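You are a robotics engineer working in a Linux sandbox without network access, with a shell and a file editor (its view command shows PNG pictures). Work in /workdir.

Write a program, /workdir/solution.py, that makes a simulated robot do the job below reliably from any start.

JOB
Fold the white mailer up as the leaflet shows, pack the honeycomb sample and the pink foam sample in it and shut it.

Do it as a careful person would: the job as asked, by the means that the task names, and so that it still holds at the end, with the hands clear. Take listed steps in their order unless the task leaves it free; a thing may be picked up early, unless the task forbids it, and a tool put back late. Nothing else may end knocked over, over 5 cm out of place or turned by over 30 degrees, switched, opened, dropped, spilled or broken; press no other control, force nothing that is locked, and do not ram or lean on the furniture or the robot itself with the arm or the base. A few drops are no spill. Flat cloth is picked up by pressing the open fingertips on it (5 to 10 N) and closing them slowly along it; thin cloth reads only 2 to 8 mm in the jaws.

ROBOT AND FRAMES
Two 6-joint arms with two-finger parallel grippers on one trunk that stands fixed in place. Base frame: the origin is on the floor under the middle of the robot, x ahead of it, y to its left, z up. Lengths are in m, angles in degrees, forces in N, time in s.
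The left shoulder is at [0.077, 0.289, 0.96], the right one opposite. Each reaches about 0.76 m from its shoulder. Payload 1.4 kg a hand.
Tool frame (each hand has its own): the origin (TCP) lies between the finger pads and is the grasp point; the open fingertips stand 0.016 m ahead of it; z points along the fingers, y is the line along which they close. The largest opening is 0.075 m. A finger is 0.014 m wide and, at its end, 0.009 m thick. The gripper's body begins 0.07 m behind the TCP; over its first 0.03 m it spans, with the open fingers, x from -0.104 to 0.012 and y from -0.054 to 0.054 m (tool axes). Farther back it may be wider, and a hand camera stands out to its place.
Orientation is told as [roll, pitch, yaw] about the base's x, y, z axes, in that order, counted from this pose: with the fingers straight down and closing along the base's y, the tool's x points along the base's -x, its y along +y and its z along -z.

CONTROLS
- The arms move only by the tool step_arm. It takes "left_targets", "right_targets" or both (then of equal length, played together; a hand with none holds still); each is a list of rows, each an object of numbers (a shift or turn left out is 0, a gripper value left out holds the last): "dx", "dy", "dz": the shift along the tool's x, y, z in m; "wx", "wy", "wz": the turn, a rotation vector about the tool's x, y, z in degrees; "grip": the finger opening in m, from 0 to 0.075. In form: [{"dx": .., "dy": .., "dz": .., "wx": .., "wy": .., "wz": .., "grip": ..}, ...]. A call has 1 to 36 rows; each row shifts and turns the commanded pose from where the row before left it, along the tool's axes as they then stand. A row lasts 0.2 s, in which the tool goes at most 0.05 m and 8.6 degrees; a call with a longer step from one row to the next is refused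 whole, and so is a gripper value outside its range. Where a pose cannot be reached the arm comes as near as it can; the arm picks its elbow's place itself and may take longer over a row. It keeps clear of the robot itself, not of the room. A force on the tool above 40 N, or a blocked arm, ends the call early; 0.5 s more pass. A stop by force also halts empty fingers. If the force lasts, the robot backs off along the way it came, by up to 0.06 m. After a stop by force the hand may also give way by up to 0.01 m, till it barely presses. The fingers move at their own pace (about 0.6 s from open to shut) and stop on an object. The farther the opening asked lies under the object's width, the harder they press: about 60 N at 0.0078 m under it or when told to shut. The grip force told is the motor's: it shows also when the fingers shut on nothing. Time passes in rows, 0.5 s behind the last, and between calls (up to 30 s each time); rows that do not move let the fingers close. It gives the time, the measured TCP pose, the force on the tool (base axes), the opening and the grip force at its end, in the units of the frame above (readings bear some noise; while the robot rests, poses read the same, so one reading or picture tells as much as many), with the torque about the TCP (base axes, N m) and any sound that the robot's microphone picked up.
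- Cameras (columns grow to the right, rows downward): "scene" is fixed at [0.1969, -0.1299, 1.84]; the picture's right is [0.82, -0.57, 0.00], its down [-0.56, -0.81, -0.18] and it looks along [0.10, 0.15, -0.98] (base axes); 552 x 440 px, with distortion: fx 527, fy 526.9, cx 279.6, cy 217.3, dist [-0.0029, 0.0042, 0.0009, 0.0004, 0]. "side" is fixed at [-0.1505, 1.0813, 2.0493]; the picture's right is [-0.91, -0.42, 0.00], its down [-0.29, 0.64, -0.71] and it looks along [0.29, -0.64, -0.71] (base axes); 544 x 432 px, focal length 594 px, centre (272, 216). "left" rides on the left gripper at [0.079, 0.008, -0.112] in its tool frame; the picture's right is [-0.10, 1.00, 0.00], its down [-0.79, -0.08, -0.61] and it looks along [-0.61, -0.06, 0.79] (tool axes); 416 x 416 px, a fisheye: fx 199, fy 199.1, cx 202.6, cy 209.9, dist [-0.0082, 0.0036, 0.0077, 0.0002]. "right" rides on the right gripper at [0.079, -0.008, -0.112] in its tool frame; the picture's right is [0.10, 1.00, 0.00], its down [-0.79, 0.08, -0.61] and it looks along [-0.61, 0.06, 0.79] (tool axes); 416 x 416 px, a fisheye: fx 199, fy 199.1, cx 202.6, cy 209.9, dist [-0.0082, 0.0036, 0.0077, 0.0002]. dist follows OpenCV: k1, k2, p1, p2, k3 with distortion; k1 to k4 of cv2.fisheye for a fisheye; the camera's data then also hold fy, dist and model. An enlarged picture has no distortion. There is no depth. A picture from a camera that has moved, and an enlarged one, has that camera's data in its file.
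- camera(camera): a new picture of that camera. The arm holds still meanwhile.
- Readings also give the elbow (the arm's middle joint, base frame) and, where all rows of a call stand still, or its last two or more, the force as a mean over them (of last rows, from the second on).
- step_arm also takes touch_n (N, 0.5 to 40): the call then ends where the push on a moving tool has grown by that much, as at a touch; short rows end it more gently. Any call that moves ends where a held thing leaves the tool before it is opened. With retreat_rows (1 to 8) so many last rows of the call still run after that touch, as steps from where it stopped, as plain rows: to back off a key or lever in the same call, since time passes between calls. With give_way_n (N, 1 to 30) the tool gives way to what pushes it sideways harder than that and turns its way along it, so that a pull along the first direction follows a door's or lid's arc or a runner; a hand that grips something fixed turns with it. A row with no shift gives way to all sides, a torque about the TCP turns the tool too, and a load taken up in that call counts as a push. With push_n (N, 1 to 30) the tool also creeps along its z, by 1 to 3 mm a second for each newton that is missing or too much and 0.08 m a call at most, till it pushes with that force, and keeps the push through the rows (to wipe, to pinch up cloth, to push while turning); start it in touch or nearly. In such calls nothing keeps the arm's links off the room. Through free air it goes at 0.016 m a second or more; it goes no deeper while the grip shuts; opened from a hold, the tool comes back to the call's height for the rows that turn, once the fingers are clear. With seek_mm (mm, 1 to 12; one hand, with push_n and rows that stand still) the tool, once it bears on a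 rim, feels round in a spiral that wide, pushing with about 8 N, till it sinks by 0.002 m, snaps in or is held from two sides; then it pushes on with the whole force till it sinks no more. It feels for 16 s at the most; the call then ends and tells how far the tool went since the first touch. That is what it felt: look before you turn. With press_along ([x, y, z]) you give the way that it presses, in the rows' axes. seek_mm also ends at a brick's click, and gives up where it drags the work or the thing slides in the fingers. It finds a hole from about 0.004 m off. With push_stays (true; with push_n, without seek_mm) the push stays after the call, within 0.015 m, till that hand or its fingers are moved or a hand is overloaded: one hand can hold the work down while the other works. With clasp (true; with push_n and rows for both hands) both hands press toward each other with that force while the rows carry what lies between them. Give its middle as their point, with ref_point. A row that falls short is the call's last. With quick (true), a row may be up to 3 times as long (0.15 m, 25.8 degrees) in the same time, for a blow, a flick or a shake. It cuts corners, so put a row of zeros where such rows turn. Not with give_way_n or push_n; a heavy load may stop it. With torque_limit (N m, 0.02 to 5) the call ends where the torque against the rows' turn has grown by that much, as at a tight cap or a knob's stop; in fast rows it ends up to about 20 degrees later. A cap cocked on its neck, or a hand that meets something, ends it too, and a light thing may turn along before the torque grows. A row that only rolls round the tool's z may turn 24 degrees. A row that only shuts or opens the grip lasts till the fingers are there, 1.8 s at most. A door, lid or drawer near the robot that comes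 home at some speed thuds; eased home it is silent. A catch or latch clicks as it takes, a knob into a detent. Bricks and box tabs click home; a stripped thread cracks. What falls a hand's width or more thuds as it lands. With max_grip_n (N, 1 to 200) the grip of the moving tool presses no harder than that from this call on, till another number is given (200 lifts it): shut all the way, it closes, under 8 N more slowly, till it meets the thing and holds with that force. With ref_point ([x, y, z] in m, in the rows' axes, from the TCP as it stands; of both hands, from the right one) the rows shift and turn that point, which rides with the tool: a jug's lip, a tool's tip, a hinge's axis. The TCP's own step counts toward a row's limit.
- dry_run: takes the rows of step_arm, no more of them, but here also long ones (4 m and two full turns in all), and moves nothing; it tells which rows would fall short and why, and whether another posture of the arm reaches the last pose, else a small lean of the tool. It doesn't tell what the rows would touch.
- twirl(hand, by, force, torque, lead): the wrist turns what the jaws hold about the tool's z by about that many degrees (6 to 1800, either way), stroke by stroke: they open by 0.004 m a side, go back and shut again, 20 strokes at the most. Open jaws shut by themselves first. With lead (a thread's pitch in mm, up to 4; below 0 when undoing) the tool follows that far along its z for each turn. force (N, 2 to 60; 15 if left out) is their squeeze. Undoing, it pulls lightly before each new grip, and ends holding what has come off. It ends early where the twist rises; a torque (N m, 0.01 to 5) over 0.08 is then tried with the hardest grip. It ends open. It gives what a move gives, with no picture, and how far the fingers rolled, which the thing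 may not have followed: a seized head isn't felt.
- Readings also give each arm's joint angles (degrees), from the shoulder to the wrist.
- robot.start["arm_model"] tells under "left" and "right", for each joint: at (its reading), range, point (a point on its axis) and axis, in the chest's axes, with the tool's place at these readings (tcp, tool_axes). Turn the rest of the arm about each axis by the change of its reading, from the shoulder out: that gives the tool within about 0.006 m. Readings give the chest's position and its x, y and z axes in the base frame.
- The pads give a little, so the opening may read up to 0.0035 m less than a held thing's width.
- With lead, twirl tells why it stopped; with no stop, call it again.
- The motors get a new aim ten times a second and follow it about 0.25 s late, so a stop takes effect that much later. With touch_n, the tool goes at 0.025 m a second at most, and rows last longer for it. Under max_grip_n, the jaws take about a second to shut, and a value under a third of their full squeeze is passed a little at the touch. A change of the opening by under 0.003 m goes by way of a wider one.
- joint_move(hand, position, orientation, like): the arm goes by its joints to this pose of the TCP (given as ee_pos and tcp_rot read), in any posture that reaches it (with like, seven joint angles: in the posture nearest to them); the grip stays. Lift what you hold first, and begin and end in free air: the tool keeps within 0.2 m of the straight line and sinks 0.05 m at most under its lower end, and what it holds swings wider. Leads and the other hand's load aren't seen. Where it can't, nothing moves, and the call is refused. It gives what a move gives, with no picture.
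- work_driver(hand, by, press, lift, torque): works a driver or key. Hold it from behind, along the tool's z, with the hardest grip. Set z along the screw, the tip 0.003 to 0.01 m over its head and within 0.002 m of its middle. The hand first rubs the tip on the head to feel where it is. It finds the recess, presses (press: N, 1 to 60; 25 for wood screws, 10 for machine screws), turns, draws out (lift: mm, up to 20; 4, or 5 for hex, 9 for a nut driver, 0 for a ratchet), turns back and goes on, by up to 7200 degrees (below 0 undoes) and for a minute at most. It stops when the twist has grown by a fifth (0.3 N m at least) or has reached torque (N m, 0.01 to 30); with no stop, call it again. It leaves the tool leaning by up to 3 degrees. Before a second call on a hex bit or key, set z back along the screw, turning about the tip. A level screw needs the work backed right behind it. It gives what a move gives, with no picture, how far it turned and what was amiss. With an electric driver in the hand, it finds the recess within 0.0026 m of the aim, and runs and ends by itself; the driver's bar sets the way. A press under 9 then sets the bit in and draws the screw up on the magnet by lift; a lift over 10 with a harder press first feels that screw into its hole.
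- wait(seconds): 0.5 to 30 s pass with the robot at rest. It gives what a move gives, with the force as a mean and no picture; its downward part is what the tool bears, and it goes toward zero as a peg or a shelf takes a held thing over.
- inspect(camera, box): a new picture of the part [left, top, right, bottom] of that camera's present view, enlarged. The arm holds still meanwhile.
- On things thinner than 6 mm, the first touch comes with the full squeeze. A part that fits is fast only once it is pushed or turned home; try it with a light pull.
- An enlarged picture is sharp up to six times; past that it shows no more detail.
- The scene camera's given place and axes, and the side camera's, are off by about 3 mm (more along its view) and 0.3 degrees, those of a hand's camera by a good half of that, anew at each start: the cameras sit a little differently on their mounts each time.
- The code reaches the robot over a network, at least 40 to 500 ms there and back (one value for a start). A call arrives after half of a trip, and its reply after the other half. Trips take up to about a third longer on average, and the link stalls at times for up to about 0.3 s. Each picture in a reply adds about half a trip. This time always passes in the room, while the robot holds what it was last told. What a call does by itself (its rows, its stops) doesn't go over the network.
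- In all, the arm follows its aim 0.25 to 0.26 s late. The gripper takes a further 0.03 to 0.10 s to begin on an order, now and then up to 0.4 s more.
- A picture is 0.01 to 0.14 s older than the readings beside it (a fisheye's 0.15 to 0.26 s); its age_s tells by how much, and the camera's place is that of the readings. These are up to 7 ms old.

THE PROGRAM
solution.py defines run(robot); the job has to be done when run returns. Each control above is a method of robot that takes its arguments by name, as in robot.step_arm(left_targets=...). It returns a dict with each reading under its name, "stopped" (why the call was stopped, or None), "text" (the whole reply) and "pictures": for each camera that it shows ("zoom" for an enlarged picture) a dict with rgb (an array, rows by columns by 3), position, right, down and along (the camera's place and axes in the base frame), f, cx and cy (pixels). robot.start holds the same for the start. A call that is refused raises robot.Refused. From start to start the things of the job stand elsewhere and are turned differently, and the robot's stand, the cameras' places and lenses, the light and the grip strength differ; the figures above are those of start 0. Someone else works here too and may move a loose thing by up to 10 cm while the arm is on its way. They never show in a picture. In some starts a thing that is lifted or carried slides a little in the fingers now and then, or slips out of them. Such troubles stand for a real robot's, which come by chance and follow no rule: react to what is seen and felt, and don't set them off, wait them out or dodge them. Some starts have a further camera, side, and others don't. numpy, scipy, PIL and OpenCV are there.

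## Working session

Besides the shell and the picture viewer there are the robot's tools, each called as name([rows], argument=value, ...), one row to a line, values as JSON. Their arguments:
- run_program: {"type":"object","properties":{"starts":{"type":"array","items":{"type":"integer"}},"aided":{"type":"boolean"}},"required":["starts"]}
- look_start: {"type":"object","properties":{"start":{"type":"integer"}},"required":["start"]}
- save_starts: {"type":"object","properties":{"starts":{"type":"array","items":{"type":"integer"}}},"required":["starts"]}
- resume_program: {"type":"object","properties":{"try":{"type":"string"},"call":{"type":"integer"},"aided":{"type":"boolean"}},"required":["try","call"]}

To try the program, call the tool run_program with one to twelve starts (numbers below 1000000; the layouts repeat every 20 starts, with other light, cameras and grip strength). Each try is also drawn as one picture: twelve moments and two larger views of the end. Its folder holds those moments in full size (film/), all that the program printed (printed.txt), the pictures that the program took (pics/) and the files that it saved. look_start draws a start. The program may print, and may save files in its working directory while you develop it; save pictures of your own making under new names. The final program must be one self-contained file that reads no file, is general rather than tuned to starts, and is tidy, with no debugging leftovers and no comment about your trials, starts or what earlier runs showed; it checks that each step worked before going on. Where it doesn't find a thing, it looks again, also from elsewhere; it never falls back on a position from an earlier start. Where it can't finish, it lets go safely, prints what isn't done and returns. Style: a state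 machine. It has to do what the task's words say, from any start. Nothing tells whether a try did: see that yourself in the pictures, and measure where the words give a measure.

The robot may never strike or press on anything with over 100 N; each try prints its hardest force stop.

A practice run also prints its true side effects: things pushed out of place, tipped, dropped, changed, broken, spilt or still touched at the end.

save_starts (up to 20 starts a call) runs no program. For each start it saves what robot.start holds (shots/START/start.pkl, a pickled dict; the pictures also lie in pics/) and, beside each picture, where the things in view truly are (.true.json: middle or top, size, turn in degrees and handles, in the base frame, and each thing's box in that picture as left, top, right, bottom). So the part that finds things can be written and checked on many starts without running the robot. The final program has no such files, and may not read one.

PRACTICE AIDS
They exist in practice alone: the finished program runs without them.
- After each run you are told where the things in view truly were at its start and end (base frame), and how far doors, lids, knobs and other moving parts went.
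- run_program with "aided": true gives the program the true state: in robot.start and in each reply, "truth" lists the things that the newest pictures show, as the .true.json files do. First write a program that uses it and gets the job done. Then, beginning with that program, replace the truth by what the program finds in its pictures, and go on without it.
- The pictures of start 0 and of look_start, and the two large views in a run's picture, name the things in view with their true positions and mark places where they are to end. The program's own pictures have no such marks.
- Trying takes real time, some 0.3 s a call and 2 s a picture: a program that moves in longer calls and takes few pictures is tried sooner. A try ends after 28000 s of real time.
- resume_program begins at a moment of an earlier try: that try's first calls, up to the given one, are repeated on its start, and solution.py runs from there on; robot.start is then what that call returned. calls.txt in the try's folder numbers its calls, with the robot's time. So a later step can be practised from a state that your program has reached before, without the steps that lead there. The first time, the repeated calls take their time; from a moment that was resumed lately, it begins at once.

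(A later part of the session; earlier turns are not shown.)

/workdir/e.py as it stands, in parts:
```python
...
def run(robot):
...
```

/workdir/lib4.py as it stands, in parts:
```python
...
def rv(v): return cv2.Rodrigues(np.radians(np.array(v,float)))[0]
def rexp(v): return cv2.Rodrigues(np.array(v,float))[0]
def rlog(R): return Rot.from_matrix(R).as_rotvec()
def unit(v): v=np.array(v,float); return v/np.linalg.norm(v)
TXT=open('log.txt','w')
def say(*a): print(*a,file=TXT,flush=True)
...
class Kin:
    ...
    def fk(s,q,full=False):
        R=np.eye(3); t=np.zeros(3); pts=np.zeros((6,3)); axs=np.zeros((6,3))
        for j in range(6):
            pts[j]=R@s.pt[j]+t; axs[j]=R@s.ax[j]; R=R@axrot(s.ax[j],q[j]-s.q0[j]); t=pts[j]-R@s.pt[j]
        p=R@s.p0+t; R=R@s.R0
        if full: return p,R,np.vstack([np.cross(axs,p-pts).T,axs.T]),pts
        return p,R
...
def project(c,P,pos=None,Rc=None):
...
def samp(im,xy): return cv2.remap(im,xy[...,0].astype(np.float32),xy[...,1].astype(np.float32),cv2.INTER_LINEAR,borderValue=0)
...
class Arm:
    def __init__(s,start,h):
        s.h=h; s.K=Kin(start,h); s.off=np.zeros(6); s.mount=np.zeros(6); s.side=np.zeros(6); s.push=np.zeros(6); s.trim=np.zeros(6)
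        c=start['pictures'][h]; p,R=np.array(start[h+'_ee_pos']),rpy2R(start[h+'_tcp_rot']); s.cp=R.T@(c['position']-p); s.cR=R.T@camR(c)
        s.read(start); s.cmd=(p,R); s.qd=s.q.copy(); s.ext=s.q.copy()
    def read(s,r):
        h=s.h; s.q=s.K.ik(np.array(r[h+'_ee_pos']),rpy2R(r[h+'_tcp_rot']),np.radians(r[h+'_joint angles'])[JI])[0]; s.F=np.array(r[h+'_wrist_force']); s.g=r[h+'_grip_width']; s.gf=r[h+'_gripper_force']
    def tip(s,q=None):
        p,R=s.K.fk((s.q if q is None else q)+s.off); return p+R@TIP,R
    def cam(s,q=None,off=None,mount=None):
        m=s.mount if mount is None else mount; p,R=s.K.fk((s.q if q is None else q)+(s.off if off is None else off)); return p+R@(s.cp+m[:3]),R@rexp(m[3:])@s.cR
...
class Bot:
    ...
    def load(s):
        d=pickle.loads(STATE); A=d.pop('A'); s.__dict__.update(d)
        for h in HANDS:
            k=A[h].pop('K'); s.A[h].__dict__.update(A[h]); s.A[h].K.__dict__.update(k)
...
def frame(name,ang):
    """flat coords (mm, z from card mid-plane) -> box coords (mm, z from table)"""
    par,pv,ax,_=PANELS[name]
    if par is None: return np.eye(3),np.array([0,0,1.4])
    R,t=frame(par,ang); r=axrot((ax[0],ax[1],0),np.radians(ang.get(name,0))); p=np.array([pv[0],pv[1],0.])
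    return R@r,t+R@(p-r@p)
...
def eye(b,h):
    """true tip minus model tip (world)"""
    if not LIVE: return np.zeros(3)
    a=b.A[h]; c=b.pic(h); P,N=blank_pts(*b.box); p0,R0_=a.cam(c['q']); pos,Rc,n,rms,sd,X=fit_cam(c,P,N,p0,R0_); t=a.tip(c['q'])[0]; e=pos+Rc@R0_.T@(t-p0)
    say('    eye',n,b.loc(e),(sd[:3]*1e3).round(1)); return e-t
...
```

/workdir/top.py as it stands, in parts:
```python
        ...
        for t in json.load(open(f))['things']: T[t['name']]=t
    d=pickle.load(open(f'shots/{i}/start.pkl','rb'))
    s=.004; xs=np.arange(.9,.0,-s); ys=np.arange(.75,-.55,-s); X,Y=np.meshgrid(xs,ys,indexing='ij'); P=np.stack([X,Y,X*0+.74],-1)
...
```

View /workdir/v/a.png

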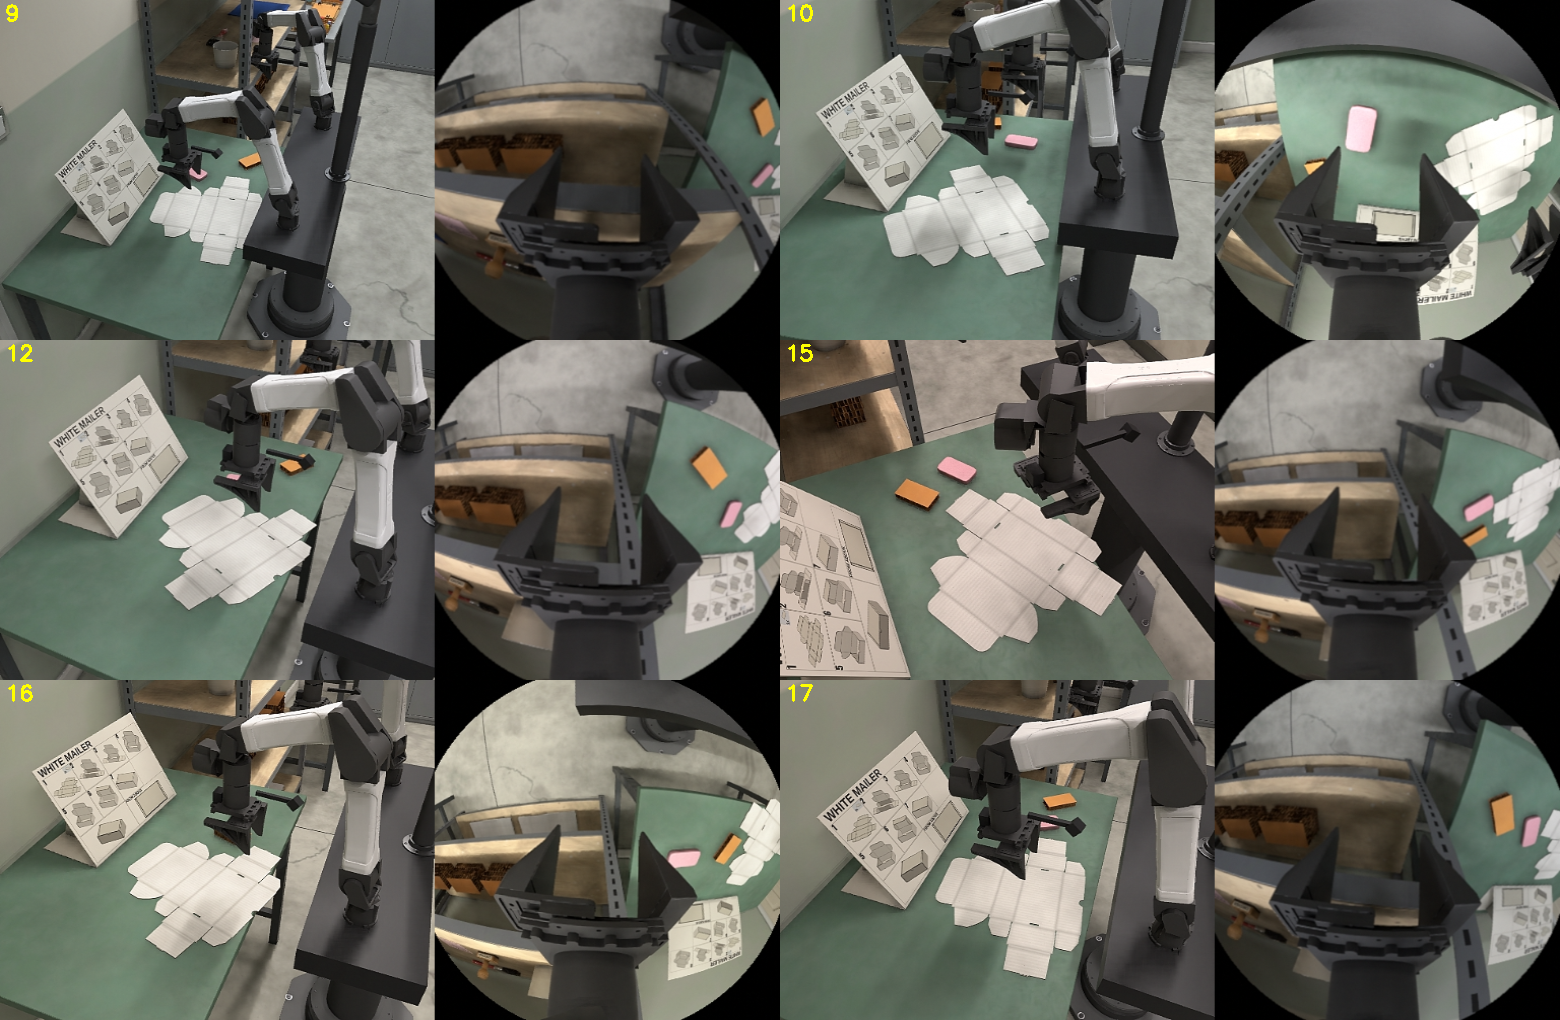

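```bash
cd /workdir; cat > t15.py <<'E'
import pickle,numpy as np,cv2
STATE=None
exec(open('lib4.py').read().replace("TXT=open('log.txt','w')",""))
tiles=[]
for i in (9,17,13,7,10,16,12,0):
    d=pickle.load(open(f'shots/{i}/start.pkl','rb')); s=.0015; xs=np.arange(.65,.1,-s); ys=np.arange(-.15,-.7,-s); X,Y=np.meshgrid(xs,ys,indexing='ij'); P=np.stack([X,Y,X*0+.964],-1)
    c=d['pictures']['side']; im=np.clip(samp(c['rgb'],project(c,P))*1.5,0,255).astype(np.uint8)
    for x in(.3,.4,.5): r=int((.65-x)/s); im[r]=(255,255,0)
    for y in(-.3,-.4,-.5): r=int((-.15-y)/s); im[:,r]=(255,255,0)
    cv2.putText(im,str(i),(4,14),0,.5,(255,255,0),1); tiles.append(im)
cv2.imwrite('v/a.png',np.vstack([np.hstack(tiles[r*4:r*4+4]) for r in range(2)])[...,::-1])
E
python t15.py
```

```text
(no output)
```

View /workdir/v/a.png

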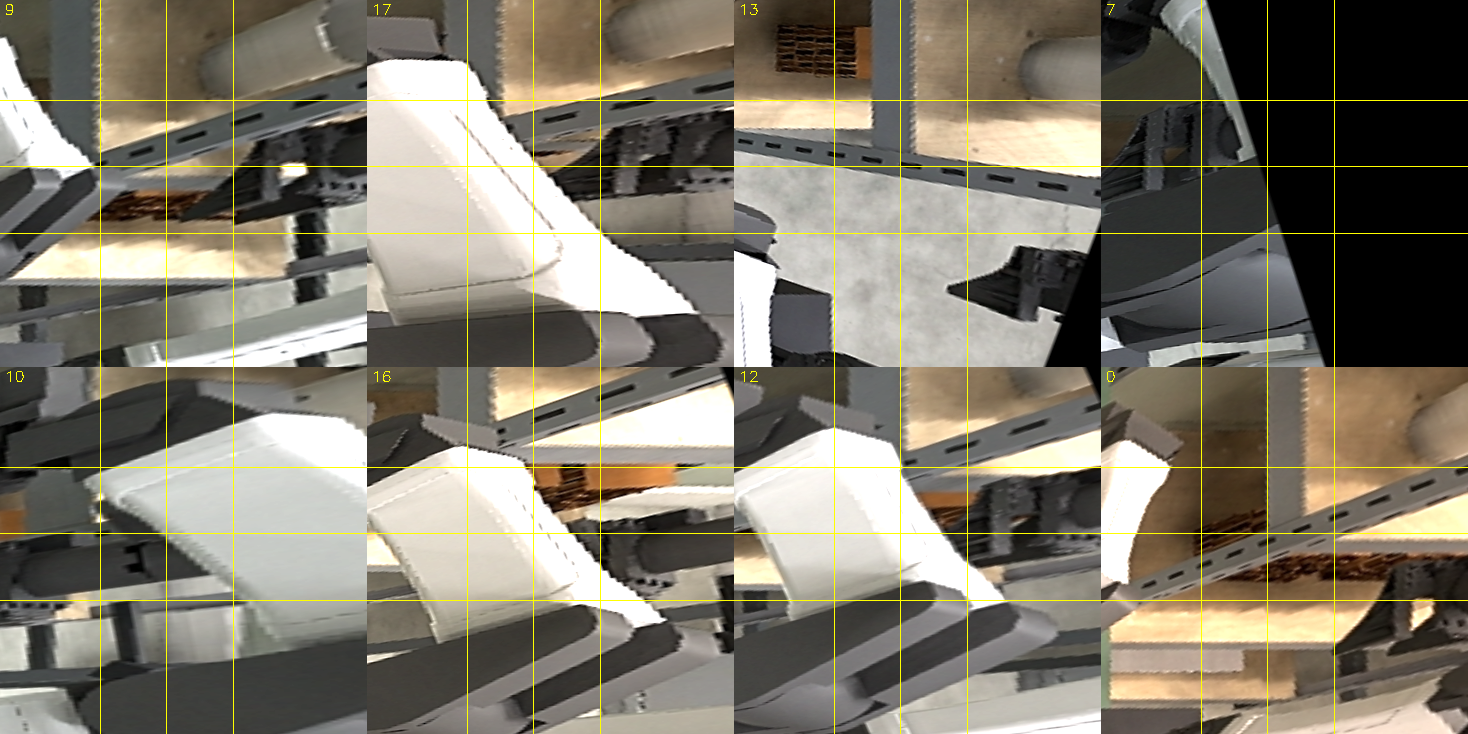

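```bash
cd /workdir
cat > t16.py <<'E'
import pickle,numpy as np,sys
STATE=None
exec(open('lib4.py').read().replace("TXT=open('log.txt','w')",""))
def grav(K,q):
    p,R,J,pts=K.fk(q,True); ax=J[3:].T; t=np.zeros(6)
    for j0,m,c in((1,1.0,pts[2]),(2,.6,(pts[2]+pts[3])/2),(3,.5,pts[4]),(5,.8,p+R@[-.035,0,-.11])):
        for j in range(1,j0+1): t[j]+=ax[j]@np.cross(c-pts[j],[0,0,-9.81*m])
    return t
for run in('061_start8','061_start19'):
    d=pickle.load(open(f'runs/{run}/cal.pkl','rb')); A={h:Arm(d['start'],h) for h in HANDS}; D=d['D']; b0=d['box']; G=[grav(A[o[0]].K,o[1]) for o in D]
    if run.endswith('8'): print('tau range',np.min(G,0),np.max(G,0))
    for mode in('off','flex','flex+lash','flex+side','all','all+geo'):
        pr=np.array(([.03]*6+[.0015]*3+[.003]*3)*2+[.01,.01,1.,1e-4]+[.02 if mode!='off' else 1e-9]*6+[.01 if 'lash' in mode or 'all' in mode else 1e-9]*6+[.01 if 'side' in mode or 'all' in mode else 1e-9]*6+([.002]*3+[.003]*3 if 'geo' in mode else [1e-9]*6)*2)
        def errs(x):
            Rb=rv([0,0,b0[2]+x[26]]); c=np.r_[b0[:2]+x[24:26],.74+x[27]]; E=[]
            for (h,q,p,R,qc,qd,sd),g in zip(D,G):
                y=x[:12] if h=='left' else x[12:24]; z=x[46:52] if h=='left' else x[52:58]; pm,Rm=A[h].cam(q,y[:6]+x[28:34]*g+x[34:40]*np.tanh(g/.03)+x[40:46]*sd,y[6:]); pm=pm+z[:3]+np.cross(z[3:],pm-A[h].K.pt[0]); Rm=rexp(z[3:])@Rm
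                e=c+Rb@p-pm; w=rlog(Rb@R@Rm.T); E.append(np.r_[e+np.cross(w,A[h].tip(q)[0]-pm),w])
            return np.array(E)
        f=lambda x:np.r_[x,(errs(x*pr)/([.0005]*3+[.003]*3)).ravel()]
        x=least_squares(f,np.zeros(len(pr)),loss='soft_l1',f_scale=2).x*pr; E=errs(x)
        print(run,mode,'tip rms',(E[:,:3].std(0)*1e3).round(2),'max',(np.abs(E[:,:3]).max(0)*1e3).round(1),'rot',np.degrees(E[:,3:].std(0)).round(2),'box-true',(b0+x[24:27]-d['true']).round(4))
        if mode!='off': print('      flex deg/Nm',np.degrees(x[28:34]).round(2),'lash',np.degrees(x[34:40]).round(2),'side',np.degrees(x[40:46]).round(2))
        if mode=='all': print('      off',np.degrees(x[:6]).round(2),np.degrees(x[12:18]).round(2),'mount',(x[6:9]*1e3).round(1),(x[18:21]*1e3).round(1))
    for h in HANDS:
        e=np.degrees([o[1]-o[4] for o in D if o[0]==h]); sd=np.array([o[6] for o in D if o[0]==h]); g=np.array([g for o,g in zip(D,G) if o[0]==h])
        for j in range(6):
            X=np.c_[sd[:,j],np.ones(len(e)),g[:,j],sd[:,j]*np.abs(g[:,j])]; k=np.linalg.lstsq(X,e[:,j],rcond=None)[0]; k2=np.linalg.lstsq(X[:,:2],e[:,j],rcond=None)[0]
            print(h,j,k2.round(2),(e[:,j]-X[:,:2]@k2).std().round(2),'|',k.round(2),(e[:,j]-X@k).std().round(2))
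E
python t16.py
```

```text
tau range [ 0.      2.5445  2.4046 -0.1672 -0.1432 -0.058 ] [ 0.     11.6996  4.7771  1.0855  0.3817  0.0361]
061_start8 off tip rms [1.28 1.06 1.12] max [3.8 2.6 3.5] rot [0.24 0.21 0.19] box-true [ 0.0071 -0.0015 -0.0882]
061_start8 flex tip rms [1.15 1.03 1.12] max [3.9 2.2 3.4] rot [0.21 0.15 0.19] box-true [ 0.0063 -0.0019 -0.1532]
      flex deg/Nm [-0.    0.06  0.05  0.49  0.34  0.4 ] lash [-0.  0. -0.  0.  0.  0.] side [ 0. -0.  0. -0. -0. -0.]
061_start8 flex+lash tip rms [1.11 0.98 1.1 ] max [3.1 2.  3.4] rot [0.21 0.14 0.18] box-true [ 0.0063 -0.0021 -0.1524]
      flex deg/Nm [-0.    0.06  0.04  0.43 -0.34 -0.11] lash [ 0.   -0.05 -0.01  0.1   0.22  0.04] side [-0.  0. -0. -0. -0.  0.]
061_start8 flex+side tip rms [1.08 0.81 1.07] max [3.8 2.  3.2] rot [0.2  0.13 0.16] box-true [ 0.0072 -0.0024 -0.1742]
      flex deg/Nm [-0.    0.04  0.06  0.4   0.17  0.37] lash [-0. -0.  0. -0. -0. -0.] side [-0.12 -0.03 -0.02 -0.07 -0.04 -0.06]
061_start8 all tip rms [1.06 0.79 1.06] max [3.3 1.9 3.2] rot [0.2  0.13 0.15] box-true [ 0.0071 -0.0024 -0.1801]
      flex deg/Nm [ 0.    0.05  0.05  0.36 -0.26  0.1 ] lash [-0.   -0.   -0.05  0.1   0.13  0.02] side [-0.11 -0.02 -0.02 -0.07 -0.04 -0.06]
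      off [-0.6  -0.36 -0.16 -1.86 -1.58  1.85] [-1.11  0.33 -0.33 -1.27 -1.1  -0.67] mount [ 3.1 -0.4 -6.3] [-0.6  1.7 -2.8]
061_start8 all+geo tip rms [0.39 0.52 0.32] max [1.6 1.2 0.7] rot [0.08 0.09 0.1 ] box-true [ 0.0069 -0.0019 -0.2997]
      flex deg/Nm [-0.    0.04 -0.01  0.35  0.38 -0.1 ] lash [-0.    0.11 -0.07  0.12  0.11  0.02] side [-0.12 -0.04  0.   -0.04 -0.07 -0.06]
left 0 [-0.25  0.04] 0.2 | [-0.25  0.04  0.    0.  ] 0.2
left 1 [-0.96 -0.01] 0.39 | [ 0.09  0.27 -0.02 -0.17] 0.22
left 2 [-0.72  0.27] 0.38 | [ 0.34 -0.34  0.18 -0.31] 0.34
left 3 [-0.62 -0.01] 0.31 | [-0.41 -0.23  0.47 -0.39] 0.25
left 4 [-0.75  0.19] 0.17 | [-0.62  0.09  0.5  -0.57] 0.15
left 5 [-0.53  0.05] 0.17 | [-0.55  0.06  0.55  1.63] 0.17
right 0 [-0.18  0.03] 0.2 | [-0.18  0.03  0.    0.  ] 0.2
right 1 [-1.11 -0.14] 0.36 | [-0.06 -0.19  0.01 -0.14] 0.27
right 2 [-0.81  0.43] 0.38 | [ 0.28  0.    0.09 -0.27] 0.35
right 3 [-0.73 -0.11] 0.34 | [-0.35  0.05 -0.25 -0.55] 0.31
right 4 [-0.75  0.1 ] 0.13 | [-0.64  0.09 -0.12 -0.77] 0.09
right 5 [-0.64  0.02] 0.19 | [-0.54  0.11  4.67 -1.31] 0.15
061_start19 off tip rms [1.12 0.98 0.65] max [2.8 3.  1.7] rot [0.23 0.17 0.18] box-true [-0.0085 -0.0034 -0.9357]
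061_start19 flex tip rms [1.   0.96 0.67] max [2.4 2.8 1.7] rot [0.2  0.12 0.18] box-true [-0.0088 -0.004  -0.9897]
      flex deg/Nm [0.   0.03 0.06 0.49 0.77 0.23] lash [-0. -0.  0. -0. -0. -0.] side [-0. -0. -0. -0. -0.  0.]
061_start19 flex+lash tip rms [0.96 0.88 0.67] max [2.1 2.6 1.9] rot [0.2  0.13 0.17] box-true [-0.0088 -0.0041 -0.9905]
      flex deg/Nm [ 0.    0.03  0.05  0.45  0.18 -0.42] lash [-0.   -0.07  0.07  0.08  0.23  0.05] side [-0. -0.  0. -0.  0. -0.]
061_start19 flex+side tip rms [0.81 0.61 0.51] max [2.3 1.6 1.5] rot [0.2  0.13 0.11] box-true [-0.0077 -0.0043 -1.0529]
      flex deg/Nm [-0.    0.03  0.04  0.45  0.5   0.22] lash [ 0. -0.  0.  0. -0. -0.] side [-0.14 -0.06  0.   -0.04 -0.06 -0.06]
061_start19 all tip rms [0.77 0.59 0.51] max [2.4 1.5 1.6] rot [0.19 0.13 0.1 ] box-true [-0.0077 -0.0043 -1.063 ]
      flex deg/Nm [ 0.    0.03  0.04  0.41  0.19 -0.17] lash [ 0.   -0.02  0.02  0.09  0.13  0.04] side [-0.14 -0.06  0.01 -0.04 -0.06 -0.06]
      off [ 0.71 -0.19 -0.01  0.58 -0.57 -1.71] [-1.13 -0.    0.16  3.02  0.47  1.09] mount [-1.4  0.8  0. ] [ 2.9  1.7 -3.8]
061_start19 all+geo tip rms [0.53 0.5  0.34] max [1.8 1.4 1.1] rot [0.14 0.1  0.11] box-true [-0.0081 -0.0042 -1.1183]
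      flex deg/Nm [ 0.    0.05 -0.01  0.46  0.39 -0.21] lash [-0.    0.01  0.02  0.1   0.12  0.03] side [-0.14 -0.07  0.01 -0.03 -0.08 -0.06]
left 0 [-0.25  0.11] 0.23 | [-0.25  0.11  0.    0.  ] 0.23
left 1 [-1.04 -0.06] 0.27 | [-0.44  0.15 -0.02 -0.09] 0.19
left 2 [-0.68  0.33] 0.25 | [-0.61  0.23  0.03 -0.02] 0.25
left 3 [-0.58 -0.25] 0.3 | [-0.58 -0.3   0.12  0.04] 0.3
left 4 [-0.8   0.16] 0.17 | [-0.7   0.05  0.55 -0.41] 0.15
left 5 [-0.46  0.16] 0.21 | [-0.47  0.14 -4.6  -1.92] 0.19
right 0 [-0.25  0.17] 0.21 | [-0.25  0.17  0.    0.  ] 0.21
right 1 [-1.19  0.06] 0.39 | [ 0.12 -0.34  0.06 -0.18] 0.27
right 2 [-0.8   0.22] 0.55 | [-0.06  1.44 -0.31 -0.2 ] 0.5
right 3 [-0.72  0.23] 0.43 | [-0.36  0.35 -0.18 -0.47] 0.42
right 4 [-0.67  0.13] 0.16 | [-0.56  0.08  0.22 -0.64] 0.15
right 5 [-0.7   0.09] 0.24 | [-0.63  0.15  3.01 -0.78] 0.23
```

```bash
cd /workdir; cat > t17.py <<'E'
exec(open('t16.py').read().split('for run in')[0])
FLEX=np.radians([0,.045,0,.4,.38,0]); LASH=np.radians([0,.06,0,.11,.11,.03]); LAG=np.radians([-.13,-.06,0,-.04,-.07,-.06])
for run in('061_start8','061_start19'):
    d=pickle.load(open(f'runs/{run}/cal.pkl','rb')); A={h:Arm(d['start'],h) for h in HANDS}; D=d['D']; b0=d['true']; G=[grav(A[o[0]].K,o[1]) for o in D]
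    print(np.array(d['start']['chest axes']).round(4).tolist(),d['start']['chest position'])
    for mode,use in(('tz',1),('t',1),('r',1),('tr',1),('tr',2),('tr',3),('tr',4),('t',4),('tr',6)):
        pr=np.array(([.03]*6+[.0015]*3+[.003]*3+([1e-9,1e-9,.003] if mode=='tz' else [.002 if 't' in mode else 1e-9]*3)+[.004 if 'r' in mode else 1e-9]*3)*2+[.01,.01,1.])
        def errs(x):
            Rb=rv([0,0,b0[2]+x[38]]); c=np.r_[b0[:2]+x[36:38],.74]; E=[]
            for (h,q,p,R,qc,qd,sd),g in zip(D,G):
                y=x[:18] if h=='left' else x[18:36]; z=y[12:]; pm,Rm=A[h].cam(q,y[:6]+FLEX*g+LASH*np.tanh(g/.03)+LAG*sd,y[6:12]); pm=pm+z[:3]+np.cross(z[3:],pm-A[h].K.pt[0]); Rm=rexp(z[3:])@Rm
                e=c+Rb@p-pm; w=rlog(Rb@R@Rm.T); E.append(np.r_[e+np.cross(w,A[h].tip(q)[0]-pm),w])
            return np.array(E)
        f=lambda x:np.r_[x,(errs(x*pr)[::use]/([.0005]*3+[.002]*3)).ravel()]
        x=least_squares(f,np.zeros(len(pr)),loss='soft_l1',f_scale=2).x*pr; E=errs(x)
        print(run,mode,use,'rms',(np.sqrt((E[:,:3]**2).mean(0))*1e3).round(2),'max',(np.abs(E[:,:3]).max(0)*1e3).round(1),np.degrees(E[:,3:].std(0)).round(2),'box',(x[36:38]*1e3).round(1),x[38].round(2),'geo',(x[12:18]*1e3).round(1),(x[30:36]*1e3).round(1),'mnt',(x[6:9]*1e3).round(1),(x[24:27]*1e3).round(1))
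E
python t17.py
```

```text
[[1.0, 0.0004, 0.0], [-0.0004, 1.0, 0.0], [0.0, 0.0, 1.0]] [-0.0001, 0.0, 0.96]
061_start8 tz 1 rms [0.93 0.81 1.16] max [2.6 2.3 3. ] [0.21 0.15 0.15] box [ 7.1 -3.5] -0.26 geo [-0.   0.   0.4  0.   0.  -0. ] [-0.  -0.  -3.3 -0.   0.   0. ] mnt [ 3.2 -0.5 -5.8] [-0.4  1.7 -4.3]
061_start8 t 1 rms [0.71 0.75 1.05] max [2.3 1.7 2.7] [0.23 0.13 0.15] box [ 6.9 -1.5] -0.14 geo [-0.5  3.   0.5 -0.   0.   0. ] [ 0.  -2.5 -1.2  0.  -0.   0. ] mnt [ 3.2 -0.7 -5.2] [-0.6  1.8 -1.5]
061_start8 r 1 rms [1.   0.75 0.65] max [2.6 1.9 1.7] [0.1  0.13 0.11] box [ 7.  -3.2] -0.32 geo [ -0.    0.   -0.    2.3 -16.7   0.5] [  0.   -0.    0.   -3.5 -14.4  -0.8] mnt [ 3.3 -0.4 -6.1] [-0.8  0.8 -2.9]
061_start8 tr 1 rms [0.39 0.57 0.36] max [1.5 1.4 0.8] [0.07 0.08 0.1 ] box [ 6.7 -2. ] -0.3 geo [ -0.3   3.5  -0.7   2.5 -17.7   0.3] [  0.4  -3.   -3.1  -3.3 -20.2  -0.2] mnt [ 3.3 -0.6 -5.6] [-1.2  0.8 -1.4]
061_start8 tr 2 rms [0.41 0.54 0.39] max [1.3 1.3 1. ] [0.07 0.08 0.1 ] box [ 6.5 -2.3] -0.34 geo [ -0.4   3.5  -0.5   2.6 -16.9   0.2] [  0.3  -3.1  -3.4  -3.5 -19.3  -0.2] mnt [ 3.3 -0.7 -5.7] [-1.1  0.7 -1.9]
061_start8 tr 3 rms [0.5  0.62 0.37] max [2.  1.7 1. ] [0.08 0.08 0.1 ] box [ 6.8 -2.5] -0.33 geo [ -0.4   3.6  -0.5   1.8 -16.8   0.2] [  0.2  -3.3  -2.9  -3.  -17.9  -0.3] mnt [ 3.2 -0.8 -5.2] [-1.2  1.1 -1.4]
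061_start8 tr 4 rms [0.56 0.61 0.39] max [2.3 1.7 1. ] [0.08 0.09 0.1 ] box [ 7.3 -2.4] -0.34 geo [ -0.5   3.6  -0.3   2.8 -14.7   0.1] [  0.2  -3.4  -2.   -2.6 -18.5  -0.3] mnt [ 3.3 -0.7 -5.2] [-1.2  1.2 -0.8]
061_start8 t 4 rms [1.01 0.83 1.28] max [4.1 1.6 4.1] [0.22 0.15 0.14] box [ 7.3 -4. ] -0.39 geo [-0.6  2.4  0.5 -0.   0.  -0. ] [ 0.1 -2.4 -2.7  0.  -0.  -0. ] mnt [ 3.2 -0.9 -5. ] [-1.3  2.4 -1.4]
061_start8 tr 6 rms [0.72 0.89 0.59] max [2.5 2.1 1.5] [0.12 0.1  0.11] box [ 8.4 -2.3] -0.29 geo [ -0.5   4.    0.4   1.7 -15.3   0.1] [  0.2  -3.7  -0.6  -3.3 -11.5  -0.3] mnt [ 2.6 -0.8 -4.1] [-0.7  1.3 -0.8]
[[1.0, 0.0004, 0.0], [-0.0004, 1.0, 0.0], [0.0, 0.0, 1.0]] [0.0001, 0.0002, 0.9601]
061_start19 tz 1 rms [0.69 0.62 0.5 ] max [2.4 1.6 1.4] [0.19 0.13 0.1 ] box [-8.  -4.8] -1.09 geo [-0.   0.  -1.2 -0.  -0.  -0. ] [ 0.  -0.  -2.6  0.  -0.   0. ] mnt [-1.4  0.7 -0.1] [ 2.9  1.8 -4.5]
061_start19 t 1 rms [0.64 0.57 0.47] max [2.2 1.4 1.5] [0.2  0.12 0.1 ] box [-8.1 -3.6] -0.95 geo [-0.4  1.5 -1.   0.   0.  -0. ] [ 0.7 -1.3 -1.5  0.  -0.  -0. ] mnt [-1.4  0.6  0.3] [ 2.8  1.8 -3.2]
061_start19 r 1 rms [0.85 0.59 0.52] max [2.4 1.5 1.3] [0.13 0.11 0.1 ] box [-8.1 -4.4] -1.08 geo [-0.   0.   0.  -1.6 -9.8 -0.2] [ 0.  -0.   0.   1.6 -6.6 -0.3] mnt [-1.2  0.8  0.1] [ 2.6  1.5 -3.5]
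061_start19 tr 1 rms [0.55 0.53 0.38] max [1.9 1.4 1.3] [0.12 0.09 0.11] box [-8.1 -4.1] -1.06 geo [ -0.3   1.6  -1.8  -1.8 -11.5  -0.2] [  0.9  -1.4  -2.8   1.6 -10.6  -0. ] mnt [-1.4  0.6 -0.1] [ 2.6  1.4 -3.5]
061_start19 tr 2 rms [0.58 0.61 0.4 ] max [2.2 1.8 1.2] [0.13 0.09 0.1 ] box [-8.3 -3.6] -1.0 geo [-0.4  1.7 -1.6 -1.4 -8.9 -0.2] [ 0.7 -1.6 -1.8  1.2 -9.9 -0.2] mnt [-1.5  0.8 -0.1] [ 2.2  1.5 -2.3]
061_start19 tr 3 rms [0.58 0.59 0.57] max [1.4 1.5 2.1] [0.13 0.1  0.11] box [-7.9 -3.8] -0.97 geo [-0.4  0.7 -2.  -2.8 -8.8 -0.2] [ 0.7 -0.6 -2.5  0.7 -9.  -0.2] mnt [-1.6  0.9 -0.3] [ 2.8  0.9 -4.2]
061_start19 tr 4 rms [0.92 0.8  0.44] max [3.  2.4 1.2] [0.13 0.11 0.1 ] box [-7.6 -4.6] -1.03 geo [-0.5  1.7 -2.8 -0.  -9.5 -0.3] [ 0.7 -1.6 -1.8  2.2 -8.6 -0.3] mnt [-1.4  0.5  0. ] [ 1.5  2.1 -1.4]
061_start19 t 4 rms [0.92 0.79 0.57] max [2.8 2.  1.8] [0.19 0.15 0.1 ] box [-7.3 -4.4] -0.94 geo [-0.4  1.  -2.4  0.  -0.   0. ] [ 0.6 -0.9 -1.4 -0.  -0.  -0. ] mnt [-1.4  0.5 -0. ] [ 2.1  2.4 -2. ]
061_start19 tr 6 rms [1.04 0.88 0.55] max [3.3 2.9 1.1] [0.15 0.1  0.11] box [-7.1 -4.2] -1.02 geo [ -0.5   1.5  -2.6  -2.2 -10.3  -0.3] [ 0.8 -1.3  0.2  0.2 -7.9 -0.3] mnt [-1.8  0.9 -0.1] [ 0.9  1.4 -1.4]
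```

```bash
cd /workdir
mkdir -p src old; mv e_*.py lib[0-3].py t[0-9]*.py k[2-7].py old/ 2>/dev/null; cat > src/a_base.py <<'E'
"""Folds the white mailer, packs the two samples into it and shuts it.

The mailer is modelled as hinged panels. Its place and folds are measured by fitting the model's edges to the
pictures, and the same fit, on the flat blank, calibrates the arms and cameras. The job is a state machine in which
each state does one step of the leaflet, measures the result and names the state that follows.

The mailer's frame is in mm: u runs to the right, v toward the lid, z up from the table. The base frame is in m.
"""
from collections import Counter, namedtuple

import cv2
import numpy as np
from numpy import interp
from scipy.optimize import least_squares
from scipy.spatial.transform import Rotation

TABLE = 0.74
UP = np.array([0.0, 0.0, 1.0])
FINGERS_DOWN = np.diag([-1.0, 1.0, -1.0])
HANDS = ('left', 'right')
SIDE = {'left': -1, 'right': 1}
OTHER = {'left': 'right', 'right': 'left'}


# ---------------------------------------------------------------- geometry

def sind(angle):
    return np.sin(np.radians(angle))


def cosd(angle):
    return np.cos(np.radians(angle))


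def norm(v):
    return np.linalg.norm(v, axis=-1)


def unit(v):
    return np.asarray(v, float) / (norm(v)[..., None] + 1e-12)


def rot(vector):
    """Rotation matrix of a rotation vector in radians."""
    return cv2.Rodrigues(np.array(vector, float))[0]


def turn(x=0, y=0, z=0):
    """Rotation matrix of a rotation vector in degrees."""
    return rot(np.radians([x, y, z]))


def rotvec(R):
    return Rotation.from_matrix(R).as_rotvec()


def square_up(columns):
    """The rotation matrix nearest to three rounded axes."""
    u, _, vt = np.linalg.svd(np.array(columns).T)
    return u @ vt


def lean(spin=0, to_u=0, to_v=0):
    """Tool axes in the mailer's frame: fingers down and closing along u, spun, then pointed toward u and v."""
    return turn(to_v, -to_u) @ turn(z=90 + spin) @ FINGERS_DOWN


class Way(namedtuple('Way', 'p R grip load')):
    """A waypoint: place of the fingertips, tool axes, opening in mm (None keeps it), force and moment to exert."""

    def moved(self, shift):
        return self._replace(p=self.p + shift)

    def raised(self, mm):
        return self.moved(UP * mm / 1000)

    def backed(self, mm):
        return self.moved(-self.R[:, 2] * mm / 1000)

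    def opened(self, mm):
        return self._replace(grip=mm)

    def pushing(self, force):
        return self._replace(load=np.r_[force, 0, 0, 0])

    def pressing(self, newtons):
        return self.pushing(-newtons * UP)


def way(p, R, grip=None):
    return Way(np.array(p, float), R, grip, np.zeros(6))


# ---------------------------------------------------------------- the mailer

HALF_CARD = 1.4
Panel = namedtuple('Panel', 'parent pivot axis outline')


def mirrored(outline, u=1, v=1):
    return [(u * a, v * b) for a, b in outline]


def oblong(u0, u1, v0, v1):
    return [(u0, v0), (u1, v0), (u1, v1), (u0, v1)]


def make_panels():
    """The panels as they lie in the flat blank. The base's own fold is its tilt about the back crease."""
    ear = [(95, 54.8), (139, 54.8), (143, 59), (143, 93), (118, 107.3), (95, 109)]
    wing = [(87.2, 114), (96, 115), (104, 118), (113, 124), (122, 133), (130, 145), (137.3, 156.5),
            (137.3, 187.3), (87.2, 204.5)]
    tuck = [(82.8, 209.9), (82.8, 243), (81.5, 251), (76.5, 258), (69, 263), (61, 264.5)]
    panels = {
        'base': Panel(None, (0, 51.5), (-1, 0), oblong(-98.4, 98.4, -51.5, 51.5)),
        'front': Panel('base', (0, -51.5), (-1, 0), oblong(-95, 95, -110.7, -51.5)),
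        'back': Panel('base', (0, 51.5), (1, 0), oblong(-95, 95, 51.5, 110.4)),
        'lid': Panel('back', (0, 110.4), (1, 0), oblong(-87.2, 87.2, 110.4, 209.9)),
        'tuck': Panel('lid', (0, 209.9), (1, 0), tuck + mirrored(tuck, -1)[::-1]),
    }
    for hand, s in SIDE.items():
        for name, parent, u, outline in (
                ('front_ear', 'front', 95, mirrored(ear, 1, -1)),
                ('back_ear', 'back', 95, ear),
                ('outer', 'base', 98.4, oblong(98.4, 157.2, -53.2, 53.2)),
                ('top', f'{hand}_outer', 157.2, oblong(157.2, 164, -49, 49)),
                ('inner', f'{hand}_top', 164, [(164, -49), (222, -46), (222, 46), (164, 49)]),
                ('wing', 'lid', 87.2, wing)):
            panels[f'{hand}_{name}'] = Panel(parent, (s * u, 0), (0, -s), mirrored(outline, s))
    return panels


PANELS = make_panels()


def panel_frame(name, folds):
    """Rotation and shift that take a panel's points from the flat blank into the mailer's frame."""
    if name is None:
        return np.eye(3), UP * HALF_CARD
    panel = PANELS[name]
    R, t = panel_frame(panel.parent, folds)
    fold = turn(*np.multiply(panel.axis, folds.get(name, 0)))
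    pivot = np.array([*panel.pivot, 0])
    return R @ fold, t + R @ (pivot - fold @ pivot)


def on(name, folds, u, v, z=0):
    """Where a point of a panel is under these folds; z counts from the card's middle toward its inner face."""
    R, t = panel_frame(name, folds)
    return R @ [u, v, z] + t


def inward(name, folds):
    """The direction in which a panel moves as it is folded."""
    return panel_frame(name, folds)[0][:, 2]


class Frame:
    """A place on the table (x, y, yaw), with mm as its unit."""

    def __init__(self, pose):
        self.place(pose)

    def place(self, pose):
        self.pose = np.array(pose, float)
        self.origin = np.array([pose[0], pose[1], TABLE])
        self.R = turn(z=pose[2])

    def point(self, p):
        return self.origin + np.asarray(p, float) @ self.R.T / 1000

    def local(self, p):
        return (p - self.origin) @ self.R * 1000

    def way(self, p, R, grip=None, force=(0, 0, 0), moment=(0, 0, 0)):
        return Way(self.point(p), self.R @ R, grip, np.r_[self.R @ force, self.R @ moment])


class Mailer(Frame):
    def __init__(self, pose, folds=None):
        super().__init__(pose)
        self.folds = dict.fromkeys(PANELS, 0.0) | (folds or {})


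E
cat > src/c_arm.py <<'E'
# ---------------------------------------------------------------- the arms

JOINTS = [0, 1, 3, 4, 5, 6]                             # the readings list a fixed joint too
TIP = np.array([0, 0, 0.016])                           # fingertips in the tool frame
STIFFNESS = np.array([80, 80, 80, 10, 10, 10.0])        # N m per radian of lag behind the command
PLAY = np.radians([0.37, 0.18, 0.05, 0.46, 0.7, 0.6])   # friction, as lag
PLAY_PER_NM = np.radians([0, 0.135, 0.19, 0.35, 0.6, 0])
DROOP = np.radians([0, 0, 0.3, 0, 0.12, 0])
FLEX_PER_NM = np.radians([0, 0.045, 0, 0.4, 0.38, 0])   # give between a motor and its link
SLACK_LOADED = np.radians([0, 0.06, 0, 0.11, 0.11, 0.03])
SLACK_MOVING = np.radians([0.13, 0.06, 0, 0.04, 0.07, 0.06])
BRISK = dict(step=30, swing=8)


class Trouble(Exception):
    """A step cannot go on as planned."""


def read_pose(reply, hand):
    R = Rotation.from_euler('xyz', reply[hand + '_tcp_rot'], degrees=True).as_matrix() @ FINGERS_DOWN
    return np.array(reply[hand + '_ee_pos']), R


class Arm:
    """Kinematics of one arm, with its calibration and a model of its soft, sticking joints."""

    def __init__(self, start, hand):
        self.hand = hand
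        model = start['arm_model'][hand]
        chest, origin = np.array(start['chest axes']).T, np.array(start['chest position'])
        self.zero = np.radians(model['at'])[JOINTS]
        self.limits = np.radians(model['range'])[JOINTS].T
        self.points = np.array(model['point'])[JOINTS] @ chest.T + origin
        self.axes = unit(np.array(model['axis'])[JOINTS] @ chest.T)
        self.tcp = chest @ model['tcp'] + origin, chest @ square_up(model['tool_axes'])
        p, R = read_pose(start, hand)
        lens, view = picture_pose(start['pictures'][hand])
        self.mount = R.T @ (lens - p), R.T @ view
        self.errors = np.zeros(18)      # joint zeros, camera mount (shift, turn), arm's foot (shift, turn)
        self.heading = np.zeros(6)      # the way each joint moved last
        self.trim = np.zeros(6)
        self.read(start)
        self.restart()

    def read(self, reply):
        self.angles = reply[self.hand + '_joint angles']
        self.q = self.reading(*read_pose(reply, self.hand))
        self.opening = reply[self.hand + '_grip_width'] * 1000

    def reading(self, p, R):
        return self.inverse(p, R, np.radians(self.angles)[JOINTS])[0] - SLACK_MOVING * self.heading

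    def restart(self):
        """Takes the present posture as the one wanted, with no load."""
        self.wanted, self.reversal, self.sent = self.q.copy(), self.q.copy(), self.q.copy()
        self.heading, self.load, self.grip = np.zeros(6), np.zeros(6), None
        self.command = self.chain(self.q)[:2]

    def chain(self, q):
        """TCP pose by the readings, and the joints' points and axes."""
        R, t = np.eye(3), np.zeros(3)
        points, axes = np.zeros((6, 3)), np.zeros((6, 3))
        for j in range(6):
            points[j], axes[j] = R @ self.points[j] + t, R @ self.axes[j]
            R = R @ rot(self.axes[j] * (q[j] - self.zero[j]))
            t = points[j] - R @ self.points[j]
        return R @ self.tcp[0] + t, R @ self.tcp[1], points, axes

    def jacobian(self, q):
        p, R, points, axes = self.chain(q)
        return np.hstack([np.cross(axes, p + R @ TIP - points), axes]).T

    def inverse(self, p, R, q):
        for _ in range(30):
            at, axes_now, points, axes = self.chain(q)
            miss = np.r_[p - at, 0.2 * rotvec(R @ axes_now.T)]
            if norm(miss) < 2e-5:
                break
            J = np.hstack([np.cross(axes, at - points), 0.2 * axes]).T
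            step = J.T @ np.linalg.solve(J @ J.T + 1e-5 * np.eye(6), miss)
            q = np.clip(q + step * min(1, 0.4 / np.abs(step).max()), *self.limits)
        return q, norm(miss)

    def weight(self, q):
        """The torque of the links' weight at each joint."""
        p, R, points, axes = self.chain(q)
        torque = np.zeros(6)
        for last, mass, centre in ((1, 1.0, points[2]), (2, 0.6, (points[2] + points[3]) / 2), (3, 0.5, points[4]),
                                   (5, 0.8, p + R @ [-0.035, 0, -0.11])):
            arms = (centre - points)[:last + 1]
            torque[:last + 1] += 9.81 * mass * (axes[:last + 1, 1] * arms[:, 0] - axes[:last + 1, 0] * arms[:, 1])
        return torque

    def bend(self, q):
        torque = self.weight(q)
        return FLEX_PER_NM * torque + SLACK_LOADED * np.tanh(torque / 0.03)

    def true_tcp(self, bent, errors):
        p, R = self.chain(bent + errors[:6])[:2]
        foot = rot(errors[15:])
        return self.points[0] + errors[12:15] + foot @ (p - self.points[0]), foot @ R

    def tip(self, q=None):
        """True place of the fingertips and the tool's axes."""
        q = self.q if q is None else q
        p, R = self.true_tcp(q + self.bend(q), self.errors)
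        return p + R @ TIP, R

    def lens(self, bent, errors):
        """True place and axes of the hand's camera."""
        p, R = self.true_tcp(bent, errors)
        return p + R @ (self.mount[0] + errors[6:9]), R @ rot(errors[9:12]) @ self.mount[1]

    def posture_in(self, picture):
        lens, view = picture_pose(picture)
        R = view @ self.mount[1].T
        q = self.reading(lens - R @ self.mount[0], R)
        return q + self.bend(q)

    def solve(self, p, R, seed=None):
        """Readings at which the fingertips are truly at this pose, and by how much they would miss it."""
        seed = self.wanted if seed is None else seed
        foot = rot(self.errors[15:])
        tcp = self.points[0] + foot.T @ (p - R @ TIP - self.errors[12:15] - self.points[0])
        q, miss = self.inverse(tcp, foot.T @ R, seed + self.errors[:6])
        return q - self.errors[:6] - self.bend(q), miss

    def reaches(self, ways):
        """Whether these waypoints can be reached in turn, clear of the joints' ends."""
        q = self.wanted
        for target in ways:
            q, miss = self.solve(target.p, target.R, q)
            if miss > 1e-3 or np.min([q - self.limits[0], self.limits[1] - q]) < 0.1 or q[2] < 0.6:
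                return False
        return True

    def aim(self, q, load):
        """The pose to command so that the joints come to q while the fingertips exert this load."""
        moved = q - self.reversal
        going = (moved * self.heading > 0) | (np.abs(moved) > 0.001)
        self.heading[going], self.reversal[going] = np.sign(moved[going]), q[going]
        self.wanted, self.load = q, load
        torque = self.jacobian(q).T @ load
        play = PLAY + PLAY_PER_NM * np.abs(torque - self.weight(q))
        lead = play * self.heading - DROOP + self.trim + torque / STIFFNESS
        self.sent = np.clip(q + lead, self.limits[0] + 0.01, self.limits[1] - 0.01)
        return self.chain(self.sent)[:2]

    def force_for(self, shift):
        """The force at the fingertips that bends the joints by this shift."""
        J = self.jacobian(self.q)[:3]
        return np.linalg.solve(J / STIFFNESS @ J.T + 0.001 * np.eye(3), shift)


class Rig:
    """Moves both arms along waypoints."""

    def __init__(self, robot):
        self.robot = robot
        self.arms = {hand: Arm(robot.start, hand) for hand in HANDS}
        self.clicks = 0

    def call(self, control, **arguments):
        try:
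            reply = getattr(self.robot, control)(**arguments)
        except self.robot.Refused as refusal:
            raise Trouble(f'{control} was refused: {refusal}') from refusal
        if 'left_ee_pos' in reply:
            for arm in self.arms.values():
                arm.read(reply)
        self.clicks += 'click' in reply['text']
        return reply

    def wait(self, seconds):
        self.call('wait', seconds=seconds)

    def resend(self):
        """Sets the commanded poses outright; rows count from them, and a stop resets them."""
        for hand, arm in self.arms.items():
            p, R = arm.command
            angles = Rotation.from_matrix(R @ FINGERS_DOWN).as_euler('xyz', degrees=True)
            self.call('joint_move', hand=hand, position=p.tolist(), orientation=angles.tolist(), like=list(arm.angles))
            arm.grip = None

    def restart(self):
        for arm in self.arms.values():
            arm.restart()
        self.resend()

    def rows_to(self, hand, pose, grip, count):
        arm = self.arms[hand]
        (p0, R0), (p, R) = arm.command, pose
        twist = rotvec(R0.T @ R) / count
        rows = [dict(zip(('dx', 'dy', 'dz', 'wx', 'wy', 'wz'),
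                         np.r_[(R0 @ rot(twist * i)).T @ (p - p0) / count, np.degrees(twist)].tolist()))
                for i in range(count)]
        if grip is not None and grip != arm.grip:
            rows[0]['grip'], arm.grip = float(grip) / 1000, grip
        arm.command = pose
        return rows

    def rows_needed(self, hand, pose):
        p0, R0 = self.arms[hand].command
        return max(1, int(np.ceil(max(norm(pose[0] - p0) / 0.048, norm(rotvec(R0.T @ pose[1])) / 0.146))))

    def send(self, plan, rest):
        """Plays a list of {hand: (commanded pose, grip)}. Card that yields in the jaws counts as lost and ends a
        call; the move then goes on from there."""
        done = stops = 0
        while done < len(plan):
            rows, source = {hand: [] for hand in plan[0]}, []
            while done < len(plan):
                count = max(self.rows_needed(hand, pose) for hand, (pose, _) in plan[done].items())
                if source and len(source) + count + rest > 36:
                    break
                for hand, (pose, grip) in plan[done].items():
                    rows[hand] += self.rows_to(hand, pose, grip, count)
                source += [done] * count
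                done += 1
            still = [{}] * (rest if done == len(plan) else 0)
            reply = self.call('step_arm', **{hand + '_targets': rows[hand] + still for hand in rows})
            if reply['stopped']:
                stops += 1
                if 'held' not in reply['stopped'] or stops > 4:
                    raise Trouble(reply['stopped'])
                row = next(int(word) for word in reply['stopped'].split() if word.isdigit())
                done = source[min(row, len(source)) - 1]
                for hand, (pose, _) in plan[max(done - 1, 0)].items():
                    self.arms[hand].command = pose
                self.resend()
            elif 'out of reach' in reply['text']:
                raise Trouble('a pose was out of reach')

    def move_both(self, paths, step=20, swing=5, rest=2):
        """Moves the hands together, at most step mm and swing degrees a row, and rests some rows at the end."""
        plan = []
        for i in range(max(map(len, paths.values()))):
            legs, count = {}, 1
            for hand, path in paths.items():
                arm, end = self.arms[hand], path[min(i, len(path) - 1)]
                p, R = arm.tip(arm.wanted)
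                twist = rotvec(R.T @ end.R)
                legs[hand] = p, R, arm.load, twist, end
                count = max(count, norm(end.p - p) * 1000 / step, np.degrees(norm(twist)) / swing,
                            norm((end.load - arm.load)[:3]) / 3)
            for k in np.linspace(0, 1, int(np.ceil(count - 0.01)) + 1)[1:]:
                plan.append({})
                for hand, (p, R, load, twist, end) in legs.items():
                    arm = self.arms[hand]
                    q, _ = arm.solve(p + (end.p - p) * k, R @ rot(twist * k))
                    plan[-1][hand] = arm.aim(q, load + (end.load - load) * k), end.grip
        self.send(plan, rest)

    def move(self, hand, *path, **pace):
        self.move_both({hand: path}, **pace)

    def settle(self, hand, within=1.5):
        """Works off what friction has left of a move through free air."""
        arm = self.arms[hand]
        for _ in range(2):
            if norm(arm.tip()[0] - arm.tip(arm.wanted)[0]) * 1000 < within:
                break
            miss = arm.wanted - arm.q
            short = (np.abs(miss) > 0.002) & (miss * arm.heading > 0)
            past = (np.abs(miss) > 0.002) & ~short
            arm.trim[short] += miss[short]
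            arm.heading[past], arm.trim[past] = np.sign(miss[past]), 0
            self.send([{hand: (arm.aim(arm.wanted, arm.load), None)}], 2)
        arm.trim[:] = 0

    def follow(self, hand, way_at, stations, most, within, step=5):
        """Pushes along a path against a springy load, adding force (up to most) wherever the fingers lag."""
        arm, extra = self.arms[hand], np.zeros(3)
        for station in stations:
            for _ in range(4):
                target = way_at(station)
                force = target.load[:3] + extra
                force *= min(1, most / (norm(force) + 1e-9))
                self.move(hand, target.pushing(force), step=step)
                miss = target.p - arm.tip()[0]
                extra = force - target.load[:3] + 0.6 * arm.force_for(miss)
                if norm(miss) * 1000 < within:
                    break


E
```

```text
(no output)
```

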